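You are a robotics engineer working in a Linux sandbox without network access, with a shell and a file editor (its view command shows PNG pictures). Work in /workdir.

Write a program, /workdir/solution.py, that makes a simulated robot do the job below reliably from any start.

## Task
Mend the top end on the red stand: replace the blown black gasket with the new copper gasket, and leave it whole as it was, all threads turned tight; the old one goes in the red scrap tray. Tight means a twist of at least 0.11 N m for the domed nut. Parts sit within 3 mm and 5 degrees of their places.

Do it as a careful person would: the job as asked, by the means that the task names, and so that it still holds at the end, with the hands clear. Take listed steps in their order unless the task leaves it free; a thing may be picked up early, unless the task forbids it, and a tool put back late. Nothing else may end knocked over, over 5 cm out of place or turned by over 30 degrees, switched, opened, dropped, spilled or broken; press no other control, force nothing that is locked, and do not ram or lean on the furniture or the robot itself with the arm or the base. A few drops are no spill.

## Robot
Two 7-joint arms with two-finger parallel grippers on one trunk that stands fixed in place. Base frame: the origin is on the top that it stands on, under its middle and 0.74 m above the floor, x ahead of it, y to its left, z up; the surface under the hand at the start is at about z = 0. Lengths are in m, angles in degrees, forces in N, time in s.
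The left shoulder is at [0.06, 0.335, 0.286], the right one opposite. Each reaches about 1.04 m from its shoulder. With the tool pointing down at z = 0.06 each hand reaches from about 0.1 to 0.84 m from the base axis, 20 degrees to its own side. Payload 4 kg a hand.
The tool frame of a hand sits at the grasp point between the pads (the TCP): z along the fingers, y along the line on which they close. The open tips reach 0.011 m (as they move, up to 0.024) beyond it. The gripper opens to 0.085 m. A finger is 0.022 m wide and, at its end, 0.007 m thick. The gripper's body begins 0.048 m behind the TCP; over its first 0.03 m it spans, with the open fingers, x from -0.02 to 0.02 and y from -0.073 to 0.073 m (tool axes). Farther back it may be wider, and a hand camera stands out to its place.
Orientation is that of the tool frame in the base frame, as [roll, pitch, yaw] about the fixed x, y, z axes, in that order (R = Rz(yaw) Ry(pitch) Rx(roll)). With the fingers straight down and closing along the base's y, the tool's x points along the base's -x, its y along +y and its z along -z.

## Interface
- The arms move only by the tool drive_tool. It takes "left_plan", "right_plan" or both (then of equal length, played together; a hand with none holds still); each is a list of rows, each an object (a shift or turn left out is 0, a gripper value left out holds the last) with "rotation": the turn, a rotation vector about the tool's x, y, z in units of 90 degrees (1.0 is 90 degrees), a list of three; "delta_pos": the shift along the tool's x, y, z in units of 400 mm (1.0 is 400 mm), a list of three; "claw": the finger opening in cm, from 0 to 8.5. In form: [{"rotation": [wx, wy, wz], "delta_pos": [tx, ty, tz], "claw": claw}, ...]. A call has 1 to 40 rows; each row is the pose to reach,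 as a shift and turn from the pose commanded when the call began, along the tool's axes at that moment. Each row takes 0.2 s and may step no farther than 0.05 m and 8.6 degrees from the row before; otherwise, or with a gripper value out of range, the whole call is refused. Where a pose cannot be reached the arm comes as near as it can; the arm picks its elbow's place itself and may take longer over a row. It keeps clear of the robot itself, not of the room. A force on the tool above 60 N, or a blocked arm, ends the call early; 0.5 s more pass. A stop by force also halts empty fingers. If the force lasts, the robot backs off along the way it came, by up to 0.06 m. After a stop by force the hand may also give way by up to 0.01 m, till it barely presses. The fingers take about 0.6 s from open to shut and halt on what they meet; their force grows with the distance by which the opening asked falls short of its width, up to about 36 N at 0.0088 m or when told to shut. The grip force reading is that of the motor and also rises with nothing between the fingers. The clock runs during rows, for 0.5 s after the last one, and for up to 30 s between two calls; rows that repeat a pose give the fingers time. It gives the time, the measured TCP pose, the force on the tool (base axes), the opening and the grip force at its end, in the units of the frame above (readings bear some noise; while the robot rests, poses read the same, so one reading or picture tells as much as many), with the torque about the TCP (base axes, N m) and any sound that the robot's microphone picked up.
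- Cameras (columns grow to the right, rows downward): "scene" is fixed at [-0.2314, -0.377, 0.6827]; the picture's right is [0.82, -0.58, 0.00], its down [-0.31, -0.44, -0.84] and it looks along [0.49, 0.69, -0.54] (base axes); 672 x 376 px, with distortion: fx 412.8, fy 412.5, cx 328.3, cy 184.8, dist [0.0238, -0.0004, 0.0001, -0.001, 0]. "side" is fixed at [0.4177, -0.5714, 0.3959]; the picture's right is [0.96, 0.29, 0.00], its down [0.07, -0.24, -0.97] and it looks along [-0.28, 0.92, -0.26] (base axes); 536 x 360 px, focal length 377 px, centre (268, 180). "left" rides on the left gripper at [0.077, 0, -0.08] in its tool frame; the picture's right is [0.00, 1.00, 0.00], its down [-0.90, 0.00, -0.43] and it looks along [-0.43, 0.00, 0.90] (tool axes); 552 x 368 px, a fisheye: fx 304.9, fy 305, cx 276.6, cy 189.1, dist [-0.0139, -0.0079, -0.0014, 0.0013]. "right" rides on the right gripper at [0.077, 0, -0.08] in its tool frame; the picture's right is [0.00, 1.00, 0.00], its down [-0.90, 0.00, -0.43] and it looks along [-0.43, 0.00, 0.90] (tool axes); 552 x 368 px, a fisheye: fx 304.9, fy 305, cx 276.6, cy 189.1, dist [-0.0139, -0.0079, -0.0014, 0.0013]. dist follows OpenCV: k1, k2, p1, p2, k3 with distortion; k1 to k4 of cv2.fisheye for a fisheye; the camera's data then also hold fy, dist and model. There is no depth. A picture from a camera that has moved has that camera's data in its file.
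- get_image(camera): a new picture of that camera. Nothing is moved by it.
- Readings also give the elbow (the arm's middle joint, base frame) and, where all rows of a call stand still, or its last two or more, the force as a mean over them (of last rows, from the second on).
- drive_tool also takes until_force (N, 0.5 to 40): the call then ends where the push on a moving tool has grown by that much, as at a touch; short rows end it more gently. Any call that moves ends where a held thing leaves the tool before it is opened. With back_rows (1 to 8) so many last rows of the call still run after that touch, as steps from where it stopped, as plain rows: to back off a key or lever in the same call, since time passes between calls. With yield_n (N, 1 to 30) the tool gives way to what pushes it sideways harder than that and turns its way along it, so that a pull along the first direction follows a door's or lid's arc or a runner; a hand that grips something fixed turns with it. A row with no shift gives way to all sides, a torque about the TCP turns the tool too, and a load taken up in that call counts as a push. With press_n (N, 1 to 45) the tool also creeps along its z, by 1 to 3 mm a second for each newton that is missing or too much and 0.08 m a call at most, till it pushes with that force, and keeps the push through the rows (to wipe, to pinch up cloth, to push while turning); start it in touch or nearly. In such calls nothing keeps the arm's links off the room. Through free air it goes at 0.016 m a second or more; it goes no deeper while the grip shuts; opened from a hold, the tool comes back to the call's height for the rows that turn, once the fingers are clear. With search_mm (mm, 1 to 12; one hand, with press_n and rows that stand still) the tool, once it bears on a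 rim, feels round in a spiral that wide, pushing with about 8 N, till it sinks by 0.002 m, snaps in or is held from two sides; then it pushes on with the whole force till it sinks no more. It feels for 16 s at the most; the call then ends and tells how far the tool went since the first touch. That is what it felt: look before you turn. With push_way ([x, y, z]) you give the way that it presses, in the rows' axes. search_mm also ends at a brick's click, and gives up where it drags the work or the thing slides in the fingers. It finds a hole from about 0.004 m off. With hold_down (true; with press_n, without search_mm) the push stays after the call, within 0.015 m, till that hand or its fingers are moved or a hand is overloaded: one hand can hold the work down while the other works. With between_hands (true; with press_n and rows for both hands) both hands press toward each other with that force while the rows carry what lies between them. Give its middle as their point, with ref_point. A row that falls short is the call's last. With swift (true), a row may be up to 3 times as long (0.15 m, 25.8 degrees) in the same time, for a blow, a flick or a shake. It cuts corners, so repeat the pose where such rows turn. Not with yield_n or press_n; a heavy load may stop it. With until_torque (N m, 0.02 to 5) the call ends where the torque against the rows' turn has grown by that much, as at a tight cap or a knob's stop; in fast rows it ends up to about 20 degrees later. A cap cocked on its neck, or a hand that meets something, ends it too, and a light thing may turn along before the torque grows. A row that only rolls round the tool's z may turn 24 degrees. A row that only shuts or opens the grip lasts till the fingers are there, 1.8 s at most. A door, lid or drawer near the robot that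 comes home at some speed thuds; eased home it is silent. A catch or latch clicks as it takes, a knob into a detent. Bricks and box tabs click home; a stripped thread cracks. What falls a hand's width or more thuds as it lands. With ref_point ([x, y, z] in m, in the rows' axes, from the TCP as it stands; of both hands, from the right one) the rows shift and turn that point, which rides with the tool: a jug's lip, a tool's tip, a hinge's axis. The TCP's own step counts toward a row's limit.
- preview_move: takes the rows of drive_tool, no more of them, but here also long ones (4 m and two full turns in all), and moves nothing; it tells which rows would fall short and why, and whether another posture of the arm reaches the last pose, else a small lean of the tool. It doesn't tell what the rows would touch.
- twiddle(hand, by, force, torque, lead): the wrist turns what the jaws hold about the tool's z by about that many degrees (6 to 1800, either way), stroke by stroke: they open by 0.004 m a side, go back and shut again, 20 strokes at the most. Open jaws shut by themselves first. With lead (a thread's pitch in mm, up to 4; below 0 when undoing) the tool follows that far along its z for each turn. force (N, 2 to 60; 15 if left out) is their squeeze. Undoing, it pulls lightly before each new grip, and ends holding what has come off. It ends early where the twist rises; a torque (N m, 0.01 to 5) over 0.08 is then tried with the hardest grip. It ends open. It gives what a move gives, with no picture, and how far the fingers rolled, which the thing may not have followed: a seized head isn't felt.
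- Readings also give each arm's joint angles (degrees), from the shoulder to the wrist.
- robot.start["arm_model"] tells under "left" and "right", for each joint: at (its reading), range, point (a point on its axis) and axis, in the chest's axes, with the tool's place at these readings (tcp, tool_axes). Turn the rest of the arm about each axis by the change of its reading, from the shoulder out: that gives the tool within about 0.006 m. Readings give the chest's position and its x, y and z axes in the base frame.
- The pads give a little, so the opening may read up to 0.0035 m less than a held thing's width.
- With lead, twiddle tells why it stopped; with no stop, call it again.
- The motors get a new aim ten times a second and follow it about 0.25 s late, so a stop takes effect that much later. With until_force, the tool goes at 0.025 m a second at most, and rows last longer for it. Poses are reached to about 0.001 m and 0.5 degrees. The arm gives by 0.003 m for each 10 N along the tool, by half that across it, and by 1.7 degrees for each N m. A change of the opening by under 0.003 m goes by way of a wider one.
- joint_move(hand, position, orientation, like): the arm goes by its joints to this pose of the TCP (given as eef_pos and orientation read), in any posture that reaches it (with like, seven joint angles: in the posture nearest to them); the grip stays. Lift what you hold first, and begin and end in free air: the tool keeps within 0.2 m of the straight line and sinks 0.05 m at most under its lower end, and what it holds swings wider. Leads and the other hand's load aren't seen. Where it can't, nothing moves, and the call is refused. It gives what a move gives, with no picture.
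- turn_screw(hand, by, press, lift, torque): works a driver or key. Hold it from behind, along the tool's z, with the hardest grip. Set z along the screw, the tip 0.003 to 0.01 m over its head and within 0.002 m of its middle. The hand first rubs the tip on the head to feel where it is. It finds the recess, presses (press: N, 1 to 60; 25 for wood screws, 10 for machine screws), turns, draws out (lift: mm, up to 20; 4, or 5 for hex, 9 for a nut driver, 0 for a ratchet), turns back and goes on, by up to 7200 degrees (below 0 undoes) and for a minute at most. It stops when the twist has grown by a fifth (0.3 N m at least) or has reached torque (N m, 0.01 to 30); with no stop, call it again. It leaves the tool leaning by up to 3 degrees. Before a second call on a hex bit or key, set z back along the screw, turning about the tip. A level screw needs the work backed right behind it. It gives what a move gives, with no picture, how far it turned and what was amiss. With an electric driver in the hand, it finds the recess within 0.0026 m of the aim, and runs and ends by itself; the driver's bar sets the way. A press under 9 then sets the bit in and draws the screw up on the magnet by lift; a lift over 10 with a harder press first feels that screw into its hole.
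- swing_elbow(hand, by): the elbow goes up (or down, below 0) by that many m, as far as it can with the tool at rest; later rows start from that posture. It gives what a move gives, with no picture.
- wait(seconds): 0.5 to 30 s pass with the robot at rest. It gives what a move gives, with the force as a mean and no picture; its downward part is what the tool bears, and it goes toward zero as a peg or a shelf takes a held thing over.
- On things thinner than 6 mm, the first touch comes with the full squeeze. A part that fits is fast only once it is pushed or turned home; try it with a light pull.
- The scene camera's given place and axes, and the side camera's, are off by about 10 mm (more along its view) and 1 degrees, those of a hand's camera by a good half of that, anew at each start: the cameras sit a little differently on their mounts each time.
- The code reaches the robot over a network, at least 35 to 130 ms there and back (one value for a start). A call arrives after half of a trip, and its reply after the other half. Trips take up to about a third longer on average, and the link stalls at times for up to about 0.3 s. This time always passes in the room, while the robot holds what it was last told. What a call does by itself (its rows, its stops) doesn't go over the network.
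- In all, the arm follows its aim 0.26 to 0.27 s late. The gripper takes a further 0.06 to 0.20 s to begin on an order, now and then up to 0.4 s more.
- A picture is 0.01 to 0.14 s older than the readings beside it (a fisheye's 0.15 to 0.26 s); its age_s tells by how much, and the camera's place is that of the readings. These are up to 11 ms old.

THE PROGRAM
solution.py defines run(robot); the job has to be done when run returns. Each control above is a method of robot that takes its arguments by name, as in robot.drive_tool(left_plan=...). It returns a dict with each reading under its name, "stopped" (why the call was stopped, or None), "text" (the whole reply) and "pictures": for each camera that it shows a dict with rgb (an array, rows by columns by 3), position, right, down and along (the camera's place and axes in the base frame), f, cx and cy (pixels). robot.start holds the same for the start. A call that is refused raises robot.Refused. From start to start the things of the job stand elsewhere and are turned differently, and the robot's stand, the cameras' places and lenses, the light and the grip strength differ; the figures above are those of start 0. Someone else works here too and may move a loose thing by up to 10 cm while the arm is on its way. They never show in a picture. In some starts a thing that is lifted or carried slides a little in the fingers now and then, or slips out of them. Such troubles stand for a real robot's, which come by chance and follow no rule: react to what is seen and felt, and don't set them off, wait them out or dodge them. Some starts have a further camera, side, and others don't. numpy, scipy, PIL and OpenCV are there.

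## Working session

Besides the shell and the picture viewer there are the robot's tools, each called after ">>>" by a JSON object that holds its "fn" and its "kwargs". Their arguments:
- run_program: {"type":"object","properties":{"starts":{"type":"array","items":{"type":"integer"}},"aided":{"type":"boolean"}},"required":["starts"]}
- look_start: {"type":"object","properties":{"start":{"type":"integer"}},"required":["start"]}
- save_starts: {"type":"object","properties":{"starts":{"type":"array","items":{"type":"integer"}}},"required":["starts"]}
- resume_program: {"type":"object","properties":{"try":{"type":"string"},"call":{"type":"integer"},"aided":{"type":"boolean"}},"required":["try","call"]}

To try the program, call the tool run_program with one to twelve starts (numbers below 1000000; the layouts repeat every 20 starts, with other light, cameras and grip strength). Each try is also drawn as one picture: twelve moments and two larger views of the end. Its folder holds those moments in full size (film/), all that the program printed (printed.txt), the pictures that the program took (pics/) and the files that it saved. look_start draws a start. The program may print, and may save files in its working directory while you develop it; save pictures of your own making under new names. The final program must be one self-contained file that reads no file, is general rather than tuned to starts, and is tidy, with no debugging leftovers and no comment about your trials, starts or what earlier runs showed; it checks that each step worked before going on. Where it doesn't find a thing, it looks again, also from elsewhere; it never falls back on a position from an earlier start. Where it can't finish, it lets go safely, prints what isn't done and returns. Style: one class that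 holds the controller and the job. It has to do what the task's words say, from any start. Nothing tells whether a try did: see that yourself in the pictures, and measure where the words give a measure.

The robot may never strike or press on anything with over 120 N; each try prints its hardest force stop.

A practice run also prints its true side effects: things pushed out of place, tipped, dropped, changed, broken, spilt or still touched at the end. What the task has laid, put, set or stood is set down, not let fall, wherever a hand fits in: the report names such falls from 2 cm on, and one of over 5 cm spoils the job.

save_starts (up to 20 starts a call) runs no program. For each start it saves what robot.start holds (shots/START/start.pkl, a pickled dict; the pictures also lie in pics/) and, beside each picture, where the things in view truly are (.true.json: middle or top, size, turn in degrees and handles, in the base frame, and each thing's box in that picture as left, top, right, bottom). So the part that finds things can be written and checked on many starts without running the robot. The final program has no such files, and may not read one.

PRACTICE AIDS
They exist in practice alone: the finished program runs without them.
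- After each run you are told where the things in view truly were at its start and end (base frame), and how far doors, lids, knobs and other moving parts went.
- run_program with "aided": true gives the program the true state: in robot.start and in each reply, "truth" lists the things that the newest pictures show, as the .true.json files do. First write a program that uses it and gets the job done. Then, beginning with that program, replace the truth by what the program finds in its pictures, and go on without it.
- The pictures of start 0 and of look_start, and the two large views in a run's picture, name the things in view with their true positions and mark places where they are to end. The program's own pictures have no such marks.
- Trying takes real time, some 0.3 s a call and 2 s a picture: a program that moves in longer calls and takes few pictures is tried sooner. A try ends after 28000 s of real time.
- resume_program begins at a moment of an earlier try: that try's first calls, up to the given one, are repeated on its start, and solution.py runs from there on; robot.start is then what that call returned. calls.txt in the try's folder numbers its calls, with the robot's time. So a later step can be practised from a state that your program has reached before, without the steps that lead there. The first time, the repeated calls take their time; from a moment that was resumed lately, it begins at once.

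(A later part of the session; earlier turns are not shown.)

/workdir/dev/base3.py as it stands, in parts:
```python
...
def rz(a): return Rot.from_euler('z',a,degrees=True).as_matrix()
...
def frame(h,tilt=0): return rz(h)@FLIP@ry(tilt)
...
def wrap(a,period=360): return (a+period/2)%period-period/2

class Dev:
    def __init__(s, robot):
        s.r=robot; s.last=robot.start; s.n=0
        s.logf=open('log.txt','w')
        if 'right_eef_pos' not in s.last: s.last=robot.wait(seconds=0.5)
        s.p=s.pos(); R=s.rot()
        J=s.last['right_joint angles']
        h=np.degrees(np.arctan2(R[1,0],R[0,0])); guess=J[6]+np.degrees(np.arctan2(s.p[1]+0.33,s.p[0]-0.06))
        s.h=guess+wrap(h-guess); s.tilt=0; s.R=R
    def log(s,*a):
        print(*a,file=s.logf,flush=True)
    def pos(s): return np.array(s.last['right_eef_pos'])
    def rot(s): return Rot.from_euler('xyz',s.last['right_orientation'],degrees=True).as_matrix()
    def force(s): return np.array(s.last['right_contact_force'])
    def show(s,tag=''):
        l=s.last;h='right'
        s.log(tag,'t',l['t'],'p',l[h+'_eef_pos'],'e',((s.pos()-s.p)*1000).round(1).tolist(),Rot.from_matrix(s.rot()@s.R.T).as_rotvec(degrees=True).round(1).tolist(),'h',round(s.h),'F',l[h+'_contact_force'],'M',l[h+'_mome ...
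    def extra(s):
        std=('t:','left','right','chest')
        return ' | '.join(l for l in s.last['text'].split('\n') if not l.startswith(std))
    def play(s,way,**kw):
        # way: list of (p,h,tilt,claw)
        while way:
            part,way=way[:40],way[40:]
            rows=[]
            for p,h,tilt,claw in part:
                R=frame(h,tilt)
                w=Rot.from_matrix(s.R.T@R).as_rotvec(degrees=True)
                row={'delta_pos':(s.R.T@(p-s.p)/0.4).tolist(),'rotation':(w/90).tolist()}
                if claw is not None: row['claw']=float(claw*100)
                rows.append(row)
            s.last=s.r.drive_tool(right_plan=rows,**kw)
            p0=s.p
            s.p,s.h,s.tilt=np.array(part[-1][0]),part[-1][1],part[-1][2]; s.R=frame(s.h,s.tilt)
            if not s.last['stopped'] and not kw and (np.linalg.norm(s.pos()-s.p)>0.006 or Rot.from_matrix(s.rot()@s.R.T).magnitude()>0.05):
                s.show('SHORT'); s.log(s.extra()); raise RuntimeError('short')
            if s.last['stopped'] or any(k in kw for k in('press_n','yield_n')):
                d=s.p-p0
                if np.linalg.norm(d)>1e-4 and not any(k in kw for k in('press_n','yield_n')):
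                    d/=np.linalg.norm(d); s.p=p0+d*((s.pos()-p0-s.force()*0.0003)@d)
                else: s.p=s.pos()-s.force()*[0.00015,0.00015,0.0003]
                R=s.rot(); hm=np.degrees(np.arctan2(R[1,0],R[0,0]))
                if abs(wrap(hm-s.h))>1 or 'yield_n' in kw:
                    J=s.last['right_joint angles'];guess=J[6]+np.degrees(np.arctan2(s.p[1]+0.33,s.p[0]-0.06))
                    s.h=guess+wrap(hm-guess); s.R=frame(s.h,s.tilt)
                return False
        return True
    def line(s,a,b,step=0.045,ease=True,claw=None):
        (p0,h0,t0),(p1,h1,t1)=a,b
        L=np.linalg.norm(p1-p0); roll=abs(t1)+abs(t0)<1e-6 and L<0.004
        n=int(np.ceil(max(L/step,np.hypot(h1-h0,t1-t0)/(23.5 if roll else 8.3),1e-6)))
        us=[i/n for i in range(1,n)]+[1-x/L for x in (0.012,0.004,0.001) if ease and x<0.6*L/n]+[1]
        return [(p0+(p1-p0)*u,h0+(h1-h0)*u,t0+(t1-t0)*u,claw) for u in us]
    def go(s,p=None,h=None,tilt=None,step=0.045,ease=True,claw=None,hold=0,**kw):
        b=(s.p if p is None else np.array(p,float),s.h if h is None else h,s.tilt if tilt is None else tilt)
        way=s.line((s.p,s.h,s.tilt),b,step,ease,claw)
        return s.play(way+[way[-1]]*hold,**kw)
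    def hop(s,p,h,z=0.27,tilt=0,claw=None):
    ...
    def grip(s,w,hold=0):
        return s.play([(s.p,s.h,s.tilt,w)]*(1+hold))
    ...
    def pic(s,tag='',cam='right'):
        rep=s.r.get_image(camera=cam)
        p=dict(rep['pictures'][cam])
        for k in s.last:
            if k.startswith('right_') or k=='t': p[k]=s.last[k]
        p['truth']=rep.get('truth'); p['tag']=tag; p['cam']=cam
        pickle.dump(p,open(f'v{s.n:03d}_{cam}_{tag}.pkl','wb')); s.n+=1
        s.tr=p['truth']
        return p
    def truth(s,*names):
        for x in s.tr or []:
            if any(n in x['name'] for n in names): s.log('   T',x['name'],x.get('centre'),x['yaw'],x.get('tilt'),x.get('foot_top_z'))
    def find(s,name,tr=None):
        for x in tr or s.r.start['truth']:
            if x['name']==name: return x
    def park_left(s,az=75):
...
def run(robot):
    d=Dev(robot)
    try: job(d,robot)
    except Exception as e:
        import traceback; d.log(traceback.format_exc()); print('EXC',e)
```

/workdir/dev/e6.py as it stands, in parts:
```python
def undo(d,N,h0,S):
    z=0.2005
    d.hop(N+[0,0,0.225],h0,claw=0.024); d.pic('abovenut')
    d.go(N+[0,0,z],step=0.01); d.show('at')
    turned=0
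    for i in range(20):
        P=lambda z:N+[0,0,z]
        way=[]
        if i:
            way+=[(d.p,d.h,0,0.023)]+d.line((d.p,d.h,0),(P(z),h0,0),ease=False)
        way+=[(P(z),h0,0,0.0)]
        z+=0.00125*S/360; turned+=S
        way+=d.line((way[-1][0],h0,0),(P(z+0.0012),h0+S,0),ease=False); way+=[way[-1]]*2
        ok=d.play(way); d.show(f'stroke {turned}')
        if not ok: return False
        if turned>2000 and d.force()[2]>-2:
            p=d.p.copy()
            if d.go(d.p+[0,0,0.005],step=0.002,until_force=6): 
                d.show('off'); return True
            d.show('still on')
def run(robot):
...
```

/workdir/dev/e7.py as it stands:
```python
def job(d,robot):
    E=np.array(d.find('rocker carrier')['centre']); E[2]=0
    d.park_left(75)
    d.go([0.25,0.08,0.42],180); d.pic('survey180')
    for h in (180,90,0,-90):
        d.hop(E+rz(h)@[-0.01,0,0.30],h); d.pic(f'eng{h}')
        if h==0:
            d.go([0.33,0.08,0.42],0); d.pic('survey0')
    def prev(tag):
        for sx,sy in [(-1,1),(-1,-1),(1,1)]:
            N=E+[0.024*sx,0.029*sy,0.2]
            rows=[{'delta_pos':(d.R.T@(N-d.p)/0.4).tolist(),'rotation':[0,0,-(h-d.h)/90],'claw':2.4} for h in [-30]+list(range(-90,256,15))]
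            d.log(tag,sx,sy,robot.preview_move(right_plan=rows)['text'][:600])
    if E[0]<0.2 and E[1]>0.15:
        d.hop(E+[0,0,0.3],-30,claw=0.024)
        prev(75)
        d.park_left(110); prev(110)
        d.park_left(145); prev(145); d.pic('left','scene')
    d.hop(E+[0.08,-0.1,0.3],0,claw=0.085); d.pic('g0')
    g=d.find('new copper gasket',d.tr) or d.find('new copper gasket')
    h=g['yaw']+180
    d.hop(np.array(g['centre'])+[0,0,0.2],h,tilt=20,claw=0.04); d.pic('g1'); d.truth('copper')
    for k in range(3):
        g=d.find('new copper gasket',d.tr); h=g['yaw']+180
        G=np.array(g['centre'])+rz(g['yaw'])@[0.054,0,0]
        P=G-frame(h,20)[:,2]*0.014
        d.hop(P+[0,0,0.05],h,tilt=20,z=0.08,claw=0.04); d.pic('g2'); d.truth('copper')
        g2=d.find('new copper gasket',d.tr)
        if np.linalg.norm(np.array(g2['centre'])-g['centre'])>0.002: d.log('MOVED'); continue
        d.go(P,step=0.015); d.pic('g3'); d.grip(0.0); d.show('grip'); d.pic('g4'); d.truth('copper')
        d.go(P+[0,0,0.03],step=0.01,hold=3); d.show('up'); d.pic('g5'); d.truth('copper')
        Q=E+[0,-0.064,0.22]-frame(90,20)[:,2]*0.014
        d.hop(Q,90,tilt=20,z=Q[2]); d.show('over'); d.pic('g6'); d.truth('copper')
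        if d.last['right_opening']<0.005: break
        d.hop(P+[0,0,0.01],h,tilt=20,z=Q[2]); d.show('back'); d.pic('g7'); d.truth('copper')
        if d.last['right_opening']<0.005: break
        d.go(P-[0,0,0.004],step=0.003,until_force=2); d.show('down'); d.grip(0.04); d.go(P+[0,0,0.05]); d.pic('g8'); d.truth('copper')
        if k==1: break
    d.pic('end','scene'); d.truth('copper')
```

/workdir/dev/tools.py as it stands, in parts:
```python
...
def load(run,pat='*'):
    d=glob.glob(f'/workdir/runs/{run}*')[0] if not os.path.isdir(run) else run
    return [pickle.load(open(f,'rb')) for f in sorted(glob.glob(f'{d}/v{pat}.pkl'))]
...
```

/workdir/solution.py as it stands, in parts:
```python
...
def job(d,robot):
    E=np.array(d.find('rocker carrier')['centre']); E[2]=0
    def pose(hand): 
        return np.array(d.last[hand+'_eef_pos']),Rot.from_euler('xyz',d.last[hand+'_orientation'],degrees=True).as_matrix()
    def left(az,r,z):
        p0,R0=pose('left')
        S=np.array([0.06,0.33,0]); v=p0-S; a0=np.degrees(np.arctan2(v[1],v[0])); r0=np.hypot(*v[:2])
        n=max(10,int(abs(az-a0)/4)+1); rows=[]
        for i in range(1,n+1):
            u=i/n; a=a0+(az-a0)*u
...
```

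```bash
cd /workdir/dev; cat >> base3.py <<'E'

import re
def fk(robot,hand,q):
    m=robot.start['arm_model'][hand]; p=np.array(m['tcp']); R=np.array(m['tool_axes']).T
    for i in range(6,-1,-1):
        T=Rot.from_rotvec(np.array(m['axis'][i])*(q[i]-m['at'][i]),degrees=True).as_matrix()
        p=m['point'][i]+T@(p-m['point'][i]); R=T@R
    return p+robot.start['chest position'],R
def left_to(d,j1):
    q=[j1,-10,j1+75,80,10,100,-150]; p,R=fk(d.r,'left',q)
    d.last=d.r.joint_move(hand='left',position=p.tolist(),orientation=Rot.from_matrix(R).as_euler('xyz',degrees=True).tolist(),like=q)
    d.log('left',d.last['t'],d.last['left_joint angles'],d.last['stopped'])
def first_short(d,way):
    rows=[{'delta_pos':(d.R.T@(p-d.p)/0.4).tolist(),'rotation':(Rot.from_matrix(d.R.T@frame(h,t)).as_rotvec(degrees=True)/90).tolist(),'claw':c*100} for p,h,t,c in way]
    t=d.r.preview_move(right_plan=rows).get('right hand would fall short')
    if not t: return None
    d.why=t[t.index('('):][:120]
    return int(re.search(r'\d+',t).group())-1
def can(d,p,h,tilt=0,claw=0.03,z=0.27):
    n=int(abs(h-d.h)/90)+1; top=np.r_[p[:2],max(z,p[2])]
    way=[(d.p+(top-d.p)*i/n,d.h+(h-d.h)*i/n,d.tilt+(tilt-d.tilt)*i/n,claw) for i in range(1,n+1)]+[(np.array(p),h,tilt,claw)]
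    return first_short(d,way) is None
E
cat > e9.py <<'E'
LB=np.array([0.06,0.33,0]); RB=np.array([0.06,-0.33,0])
def azim(v): return np.degrees(np.arctan2(v[1],v[0]))
def Z(z): return np.array([0,0,z])
def look(d,tag,*names):
    d.pic(tag); t=list(d.tr or []); d.truth(*names); return t
def span(d,N):
    az=azim(N-RB); home=d.h; out=[]
    for s in (-1,1):
        hs=list(np.arange(home,az+s*151,s*8.0))
        k=first_short(d,[(N+Z(0.2),h,0,0.024) for h in hs])
        out.append(az+s*152 if k is None else hs[max(k-1,0)])
    S=int((out[1]-out[0])/60)*60
    h0=30+60*np.ceil((out[0]-30)/60)
    if h0+S>out[1]: h0=(out[0]+out[1]-S)/2
    d.log('span',out,h0,S); return h0,S
def undo(d,N):
    z=0.2005
    d.hop(N+Z(0.225),max(azim(N-LB),-60),claw=0.024,z=0.24); d.pic('abovenut')
    h0,S=span(d,N); d.go(h=h0)
    d.go(N+Z(z),step=0.01); d.show('at')
    turned=0
    for i in range(30):
        way=[]
        if i: way+=[(d.p,d.h,0,0.023)]+d.line((d.p,d.h,0),(N+Z(z),h0,0),ease=False)
        way+=[(N+Z(z),h0,0,0.0)]
        z+=0.00125*S/360; turned+=S
        way+=d.line((way[-1][0],h0,0),(N+Z(z+0.0012),h0+S,0),ease=False); way+=[way[-1]]
        ok=d.play(way)
        if i==0 or not ok or turned>2000: d.show(f'stroke {turned}')
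        if turned>2100:
            if d.go(d.p+Z(0.005),step=0.002,until_force=6): d.show('off'); return h0,S
            d.show('still on')
    raise RuntimeError('nut stuck')
def doup(d,N,h0,S,k):
    d.hop(N+Z(0.222),h0+S if S>=300 else h0+S,z=0.24); d.show('overstud'); d.pic('overstud')
    d.go(N+Z(0.2),step=0.003,until_force=3); d.show('onstud'); d.pic('onstud'); d.truth('nut')
    if d.pos()[2]>0.2105:
        d.play([(d.p,d.h,0,None)]*3,press_n=5,search_mm=3); d.show('search'); d.log(d.extra()); d.pic('searched')
    z=d.pos()[2]; turned=0
    for i in range(30):
        if i:
            d.play([(d.p,d.h,0,0.023)]+d.line((d.p,d.h,0),(N+Z(z),h0+S,0),ease=False)+[(N+Z(z),h0+S,0,0.0)])
        z1=max(z-0.00125*S/360,0.2005); turned+=S
        ok=d.play(d.line((d.p,d.h,0),(N+Z(z1-0.0008),h0,0),ease=False),until_torque=0.1)
        d.show(f'on {turned}')
        z=max(min(z,d.pos()[2]+0.0002),0.2005)
        if not ok:
            d.log(d.extra()); break
        if i<2: d.pic('on'); d.truth('nut')
    d.wait(); d.show('w'); d.pic('seated'); d.truth('nut')
    def regrip():
        if d.h<h0+50: d.play([(d.p,d.h,0,0.023)]+d.line((d.p,d.h,0),(d.p,d.h+60,0),ease=False)+[(d.p,d.h+60,0,0.0)])
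    regrip()
    if k==2:
        d.last=d.r.twiddle(hand='right',by=90,force=30,torque=0.15,lead=1.25); d.log(d.extra())
        R=d.rot(); d.p=d.pos(); d.h+=wrap(azim(R[:,0])-d.h); d.R=frame(d.h); d.show('tw')
    elif k==3:
        for j in range(2):
            d.play([(d.p,d.h-2*i,0,None) for i in range(1,20)],until_torque=0.15); d.show('slow'); d.log(d.extra()); regrip()
    else:
        for j in range(6 if k==0 else 24):
            d.play([(d.p,d.h-3,0,None)]*3,until_torque=3); l=d.last
            d.log('  probe',round(d.h),round(azim(d.rot()[:,0]),1),l['right_moment'][2],l['right_contact_force'][2],l['right_opening'],d.extra()[:150])
            regrip()
    d.grip(0.024); d.go(N+Z(0.235)); d.pic('done'); d.truth('nut')
def rect_dist(P,c,yaw,size):
    q=np.abs((P-np.array(c)[:2])@rz(yaw)[:2,:2])-np.array(size[:2])/2
    return np.hypot(*np.maximum(q,0).T)+np.minimum(q.max(1),0)
def plan(d,E,things):
    P=np.array([(x,y) for x in np.arange(0.04,0.55,0.005) for y in np.arange(-0.2,0.45,0.005)])
    g=things['new copper gasket']; L=things['top end leaflet']; T=things['scrap tray']
    gc=np.array(g['centre']); tab=gc+rz(g['yaw'])@[0.054,0,0]
    def low(P): return np.min([rect_dist(P,gc-rz(g['yaw'])@[0.015,0,0],g['yaw'],[0.1,0.09]),rect_dist(P,gc,g['yaw'],[0.125,0.03]),rect_dist(P,T['top'],T['yaw'],[0.17,0.125]),rect_dist(P,L['centre'],L['yaw'],[0.6,0.193]),rect_dist(P,E+[0.13,0.175,0],-90,[0.16,0.11]),rect_dist(P,E,0,[0.112,0.13]),P[:,1]-E[1]+0.29,E[1]+0.26-P[:,1]],0)
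    base=np.min([np.hypot(*(P-LB[:2]).T)-0.15,np.hypot(*P.T)-0.14,0.71-np.hypot(*(P-RB[:2]).T),np.hypot(*(P-RB[:2]).T)-0.28],0)
    sc=np.min([low(P+[x,y]) for x in(-0.046,0,0.046) for y in (-0.05,0,0.057)]+[base+0.01,rect_dist(P,E,0,[0.094,0.107])-0.068,np.hypot(*(P-tab[:2]).T)-0.11],0)
    i=np.argmax(np.minimum(sc,0.02)-0.02*np.hypot(*(P-E[:2]).T)); S=np.r_[P[i],0]; d.log('stack spot',(S-E).round(3),sc[i])
    sc=np.min([low(P)-0.025,base,rect_dist(P,E,0,[0.094,0.107])-0.075,rect_dist(P,S,0,[0.1,0.114])-0.02,np.hypot(*(P-tab[:2]).T)-0.05],0)
    spots=[]
    for k in range(4):
        i=np.argmax(np.minimum(sc,0.012)-0.02*np.hypot(*(P-E[:2]).T)); spots.append(np.r_[P[i],0]); d.log('nut spot',(spots[-1]-E).round(3),sc[i])
        sc=np.minimum(sc,np.hypot(*(P-P[i]).T)-0.028)
    return S,spots
def held(d,w): return abs(d.last['right_opening']-w)<0.005
def near(t,name,p):
    c=[x for x in t if x['name']==name]
    return min(c,key=lambda x:np.linalg.norm(np.array(x['centre'][:2])-p[:2])) if c else None
def job(d,robot):
    E=np.array(d.find('rocker carrier')['centre']); E[2]=0
    things={x['name']:x for x in robot.start['truth']}
    try: left_to(d,25)
    except robot.Refused as e: d.log('refused',e); d.park_left(75); left_to(d,25)
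    d.go([0.25,0.08,0.42],180); things.update({x['name']:x for x in look(d,'survey180')})
    left_to(d,float(min(-azim(E+[-0.024,0.029,0]-LB),60)))
    for h in (180,90,0,-90):
        d.hop(E+rz(h)@[-0.01,0,0.30],h); d.pic(f'eng{h}')
        if h==0: d.go([0.33,0.08,0.42],0); things.update({x['name']:x for x in look(d,'survey0')})
    S,spots=plan(d,E,things)
    spring=E[0]>0.28 and E[1]<0.11
    nuts=[]
    for k,(sx,sy) in enumerate([(1,-1),(-1,1),(1,1),(-1,-1)]):
        N=E+[0.024*sx,0.029*sy,0]
        h0,St=undo(d,N)
        d.go(d.p+Z(0.025)); d.show('nutup'); d.pic('nutheld')
        Q=spots[k]; away=azim(Q-E); az=azim(Q-RB); away=az+wrap(away-az)
        hs=[h for h in (away,away+60,away-60,away+90,away-90,away+270,away-270) if abs(h-az)<150]
        h=next(h for h in hs if can(d,Q+Z(0.027),h))
        d.hop(Q+Z(0.04),h,z=0.24); d.pic('nutlow'); d.show('low')
        d.go(Q+Z(0.02),step=0.004,until_force=2.5); d.show('set')
        d.grip(0.026); d.go(Q+Z(0.08)); look(d,'nutset','nut')
        nuts.append((N,h0,St,Q,h))
    d.log('=== STACK')
    names=('carrier','cam','head')
    hs=next(h for h in (90,-90) if can(d,E+Z(0.148),h,claw=0.08)); d.log('heading',hs,'spring',spring)
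    W=0.0634 if spring else 0.070
    def take(P,h,z0,tag):
        d.hop(P+Z(z0+0.235),h,claw=0.078,z=0.25); look(d,tag+'_above',*names)
        if spring: d.go(P+Z(z0+0.1565),step=0.02)
        else:
            d.go(P+Z(z0+0.153),step=0.02); d.go(P+Z(z0+0.138),step=0.003,until_force=3); d.show('touch fin')
            d.go(P+Z(d.pos()[2]+0.0032),step=0.003)
        d.pic(tag+'_open'); d.grip(0.0,2); d.show('grip'); look(d,tag+'_grip',*names)
        return d.pos()[2]-z0
    G=E+[0,0.002,0]
    for tr in range(3):
        zg=take(G,hs,0,'stack')
        d.go(d.p+Z(0.012),step=0.003,until_force=25); d.wait(); d.show('lift12'); look(d,'lift12',*names)
        if not held(d,W): continue
        d.go(G+Z(zg+0.1),step=0.01,until_force=15); d.wait(); d.show('lift100'); look(d,'lift100',*names)
        if held(d,W): break
    else: raise RuntimeError('stack not lifted')
    d.go(S+Z(zg+0.1),step=0.025); d.go(S+Z(zg-0.097+0.01),step=0.025); d.show('stack low'); look(d,'stacklow',*names)
    d.go(S+Z(zg-0.097-0.01),step=0.003,until_force=8); d.show('stack set'); d.grip(0.08); d.go(S+Z(0.15)); look(d,'stackset',*names)
    d.log('=== OLD GASKET')
    for h in (0,-90): 
        if can(d,E+rz(h)@[-0.01,0,0.26],h): d.hop(E+rz(h)@[-0.01,0,0.26],h,z=0.26); d.pic(f'cyl{h}')
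    lean=15
    def tabpose(c,yaw): 
        h=90+wrap(yaw+90); return np.array(c)+rz(yaw)@[0.055,0,0]-frame(h,lean)[:,2]*0.017,h
    for tr in range(3):
        P,h=tabpose(E+[0,-0.010,0.097],-90)
        d.hop(P+Z(0.12),h,tilt=lean,z=0.25,claw=0.036); look(d,'old_above','black g')
        d.go(P+Z(0.03),step=0.03); d.pic('old_near')
        d.go(P,step=0.005,until_force=4); d.show('old at'); d.pic('old_open'); d.grip(0.0,1); d.show('old grip'); look(d,'old_grip','black g')
        d.go(P+Z(0.015),step=0.004,until_force=6); d.show('old up15'); look(d,'old_up15','black g')
        if not held(d,0.021): continue
        d.go(P+Z(0.105),step=0.01,until_force=6); d.show('old up'); look(d,'old_up','black g')
        if held(d,0.021): break
    T=things['scrap tray']; Q,h=tabpose(np.array(T['top'])+[0,0,0.001]-rz(T['yaw'])@[0.006,0,0],T['yaw'])
    d.log('tray ok',can(d,Q+Z(0.007),h,lean,0.036,z=0.22),getattr(d,'why',''))
    d.hop(Q+Z(0.04),h,tilt=lean,z=0.22); d.show('tray'); look(d,'old_tray','black g')
    d.go(Q,step=0.004,until_force=3); d.show('tray low'); d.grip(0.034); d.go(d.p+Z(0.08)); look(d,'old_left','black g')
    d.log('=== NEW GASKET')
    g=things['new copper gasket']
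    for tr in range(4):
        P,h=tabpose(g['centre'],g['yaw'])
        d.hop(P+Z(0.07),h,tilt=lean,z=0.22,claw=0.04); g2=d.find('new copper gasket',look(d,'new_above','copper'))
        if np.linalg.norm(np.array(g2['centre'])-g['centre'])>0.002: d.log('MOVED'); g=g2; continue
        d.go(P,step=0.015); d.grip(0.0,1); d.show('new grip'); look(d,'new_grip','copper')
        d.go(P+Z(0.03),step=0.01); d.show('new up'); g=d.find('new copper gasket',look(d,'new_up','copper'))
        if held(d,0.021): break
    P,h=tabpose(E+[0,-0.010,0.097],-90)
    d.hop(P+Z(0.098),h,tilt=lean,z=0.225); d.show('new over'); g=d.find('new copper gasket',look(d,'new_over','copper'))
    err=np.array(g['centre'])-E-[0,-0.010,0]; err[2]=0; err[np.abs(err)<0.0015]=0; P=P-err
    d.go(P+Z(0.096)); d.go(P+Z(0.075),step=0.003,until_force=3); d.show('new in'); look(d,'new_in','copper')
    d.go(P+Z(0.04),step=0.006,until_force=3); d.show('new mid'); look(d,'new_mid','copper')
    d.go(P-Z(0.003),step=0.005,until_force=3); d.show('new down'); look(d,'new_down','copper')
    d.grip(0.036); d.go(d.p+[0,-0.01,0.03]); look(d,'new_left','copper'); d.go(d.p+Z(0.1)); look(d,'new_above2','copper')
    d.log('=== STACK BACK')
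    for tr in range(4):
        d.hop(S+Z(0.16),hs,z=0.25,claw=0.078); t=look(d,'parked',*names); c=d.find('rocker carrier',t)
        P=np.array(c['centre'])+rz(c['yaw']+90)@[0,0.002,0]; P[2]=0; h=hs
        if np.linalg.norm(P-S)<0.002: P=S
        else: d.log('STACK MOVED'); h=hs+wrap(c['yaw']+90); S=P
        d.go(P+Z(0.138),h)
        if spring: d.go(P+Z(0.1565-0.097),step=0.02)
        else: d.go(P+Z(zg-0.097),step=0.02)
        d.grip(0.0,2); d.show('regrip'); look(d,'regrip',*names)
        d.go(d.p+Z(0.02),step=0.005); d.show('up'); look(d,'reup',*names)
        if held(d,W): break
    d.go(P+Z(zg+0.1),step=0.025); d.go(G+Z(zg+0.1),hs,step=0.025); d.go(G+Z(zg+0.093)); d.show('stack over'); look(d,'stackover',*names)
    d.go(G+Z(zg+0.07),step=0.002,until_force=6); d.show('stack in'); look(d,'stackin',*names)
    if d.pos()[2]>zg+0.075:
        d.play([(d.p,d.h,0,None)]*3,press_n=6,search_mm=4); d.show('search'); d.log(d.extra()); G=d.p*[1,1,0]
    d.go(G+Z(zg+0.03),step=0.005,until_force=8); d.show('stack mid'); look(d,'stackmid',*names)
    d.go(G+Z(zg-0.004),step=0.004,until_force=10); d.show('stack down'); d.grip(0.08); d.go(G+Z(0.25)); look(d,'stackhome',*names,'copper')
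    d.log('=== NUTS ON')
    for k,(N,h0,St,Q,h) in enumerate(nuts):
        for tr in range(3):
            d.hop(Q+Z(0.08),h,z=0.24,claw=0.03); n=near(look(d,'nutabove'),'domed nut',Q); d.log('nut',n)
            if np.linalg.norm(np.array(n['centre'][:2])-Q[:2])>0.002: Q=np.r_[n['centre'][:2],0]; d.log('NUT MOVED'); continue
            d.go(Q+Z(0.0275),step=0.02); d.grip(0.0,1); d.show('nut grip'); d.pic('nutgrip')
            d.go(Q+Z(0.05),step=0.01); d.show('nut up')
            if held(d,0.014): break
        doup(d,N,h0,St,k)
    d.hop(E+[0.03,-0.03,0.3],0); look(d,'end','nut','copper','black g',*names)
E
cat base3.py e9.py > ../solution.py; python3 -m pyflakes ../solution.py 2>/dev/null | head; python3 -c "import ast;ast.parse(open('../solution.py').read())"
cat > mock.py <<'E'
import pickle,sys,json,os,glob,numpy as np,importlib.util
from scipy.spatial.transform import Rotation as Rot
class R:
    class Refused(Exception): pass
    def __init__(s,n):
        s.start=pickle.load(open(f'/workdir/shots/{n}/start.pkl','rb')); s.l={k:v for k,v in s.start.items() if k not in('pictures',)}
        tr={}
        for f in glob.glob(f'/workdir/shots/{n}/pics/*.true.json'):
            for x in json.load(open(f))['things']: tr[x['name']+str(x.get('centre'))]=x
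        s.start['truth']=list(tr.values()); s.l['stopped']=None; s.l['text']=''; s.rows=0
    def drive_tool(s,right_plan=None,left_plan=None,**kw):
        if right_plan:
            assert len(right_plan)<=40
            p=np.zeros(3);Q=Rot.identity()
            for r in right_plan:
                q=np.array(r['delta_pos'])*.4;W=Rot.from_rotvec(np.array(r['rotation'])*90,degrees=True); w=(Q.inv()*W).as_rotvec(degrees=True)
                assert np.linalg.norm(q-p)<=0.05 and (np.linalg.norm(w)<=8.6 or (np.hypot(*w[:2])<0.01 and abs(w[2])<=24 and np.linalg.norm(q-p)<0.002)),(q-p,w)
                p,Q=q,W; s.rows+=1
                if 'claw' in r: s.l['right_opening']=r['claw']/100
            R0=Rot.from_euler('xyz',s.l['right_orientation'],degrees=True)
            s.l['right_eef_pos']=(s.l['right_eef_pos']+R0.apply(p)).tolist(); s.l['right_orientation']=(R0*Q).as_euler('xyz',degrees=True).tolist()
        return s.l
    def joint_move(s,**k): return s.l
    def wait(s,**k): return s.l
    def twiddle(s,**k): return s.l
    def preview_move(s,**k): return {}
    def get_image(s,camera): return {'pictures':{camera:{}},'truth':s.start['truth']}
if __name__=='__main__':
    spec=importlib.util.spec_from_file_location('sol','/workdir/solution.py');m=importlib.util.module_from_spec(spec);spec.loader.exec_module(m)
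    os.makedirs('/tmp/mock',exist_ok=True);os.chdir('/tmp/mock'); m.held=lambda d,w:True; m.near=lambda t,n,p:{'centre':p}
    for n in sys.argv[1:]:
        r=R(int(n)); m.run(r); L=open('log.txt').read().split('\n'); print(n,r.rows*0.2,[l[l.index('['):][:-14] for l in L if 'spot' in l]); print('\n'.join(L[-6:])[-400:] if 'Trace' in ''.join(L) else '')
E
python3 mock.py 8 19 17 7 0 4 6 1 3 10
```

```text
8 1060.0 ['[0.135 0.015 0.   ] 0.0199', '[-0.125 -0.095  0.   ] 0.0133', '[ 0.09  -0.235  0.   ] 0.0138', '[ 0.13  -0.245  0.   ] 0.0132', '[ 0.18  -0.215  0.   ] 0.0139']

19 1045.4 ['[0.135 0.    0.   ] 0.0199', '[-0.135  0.01   0.   ] 0.0123', '[-0.135  0.05   0.   ] 0.0120', '[-0.     0.145  0.   ] 0.0165', '[0.035 0.165 0.   ] 0.0123']

17 1050.2 ['[0.135 0.    0.   ] 0.0199', '[-0.135  0.04   0.   ] 0.0130', '[0.02  0.145 0.   ] 0.0156', '[ 0.125 -0.095  0.   ] 0.0133', '[ 0.165 -0.09   0.   ] 0.0123']

7 1045.4 ['[-0.135 -0.01   0.   ] 0.020', '[0.135 0.    0.   ] 0.012', '[0.135 0.04  0.   ] 0.0120', '[-0.06  0.14  0.  ] 0.0124', '[-0.115 -0.11   0.   ] 0.0134']

0 1052.6000000000001 ['[0.135 0.    0.   ] 0.0199', '[-0.135 -0.04   0.   ] 0.0130', '[0.035 0.145 0.   ] 0.0112', '[ 0.125 -0.085  0.   ] 0.0080', '[ 0.085 -0.255  0.   ] 0.0100']

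4 1050.6000000000001 ['[0.135 0.    0.   ] 0.0199', '[-0.135  0.04   0.   ] 0.0130', '[0.02  0.145 0.   ] 0.0156', '[0.035 0.185 0.   ] 0.0147', '[ 0.195 -0.225  0.   ] 0.0128']

6 1047.8 ['[-0.135  0.     0.   ] 0.0200', '[0.135 0.    0.   ] 0.0129', '[0.135 0.04  0.   ] 0.0120', '[0.035 0.145 0.   ] 0.0127', '[ 0.165 -0.03   0.   ] 0.0141']

1 1042.2 ['[-0.135  0.     0.   ] 0.020', '[0.135 0.    0.   ] 0.012', '[ 0.135 -0.04   0.   ] 0.0120', '[0.135 0.04  0.   ] 0.0120', '[-0.     0.145  0.   ] 0.0165']

3 1041.6000000000001 ['[-0.135  0.     0.   ] 0.020', '[0.135 0.02  0.   ] 0.012', '[-0.     0.145  0.   ] 0.0165', '[-0.04   0.145  0.   ] 0.0119', '[-0.08   0.135  0.   ] 0.0129']

10 1042.8 ['[-0.135  0.     0.   ] 0.020', '[0.135 0.    0.   ] 0.012', '[ 0.135 -0.04   0.   ] 0.0120', '[0.135 0.04  0.   ] 0.0120', '[-0.     0.145  0.   ] 0.0165']
```

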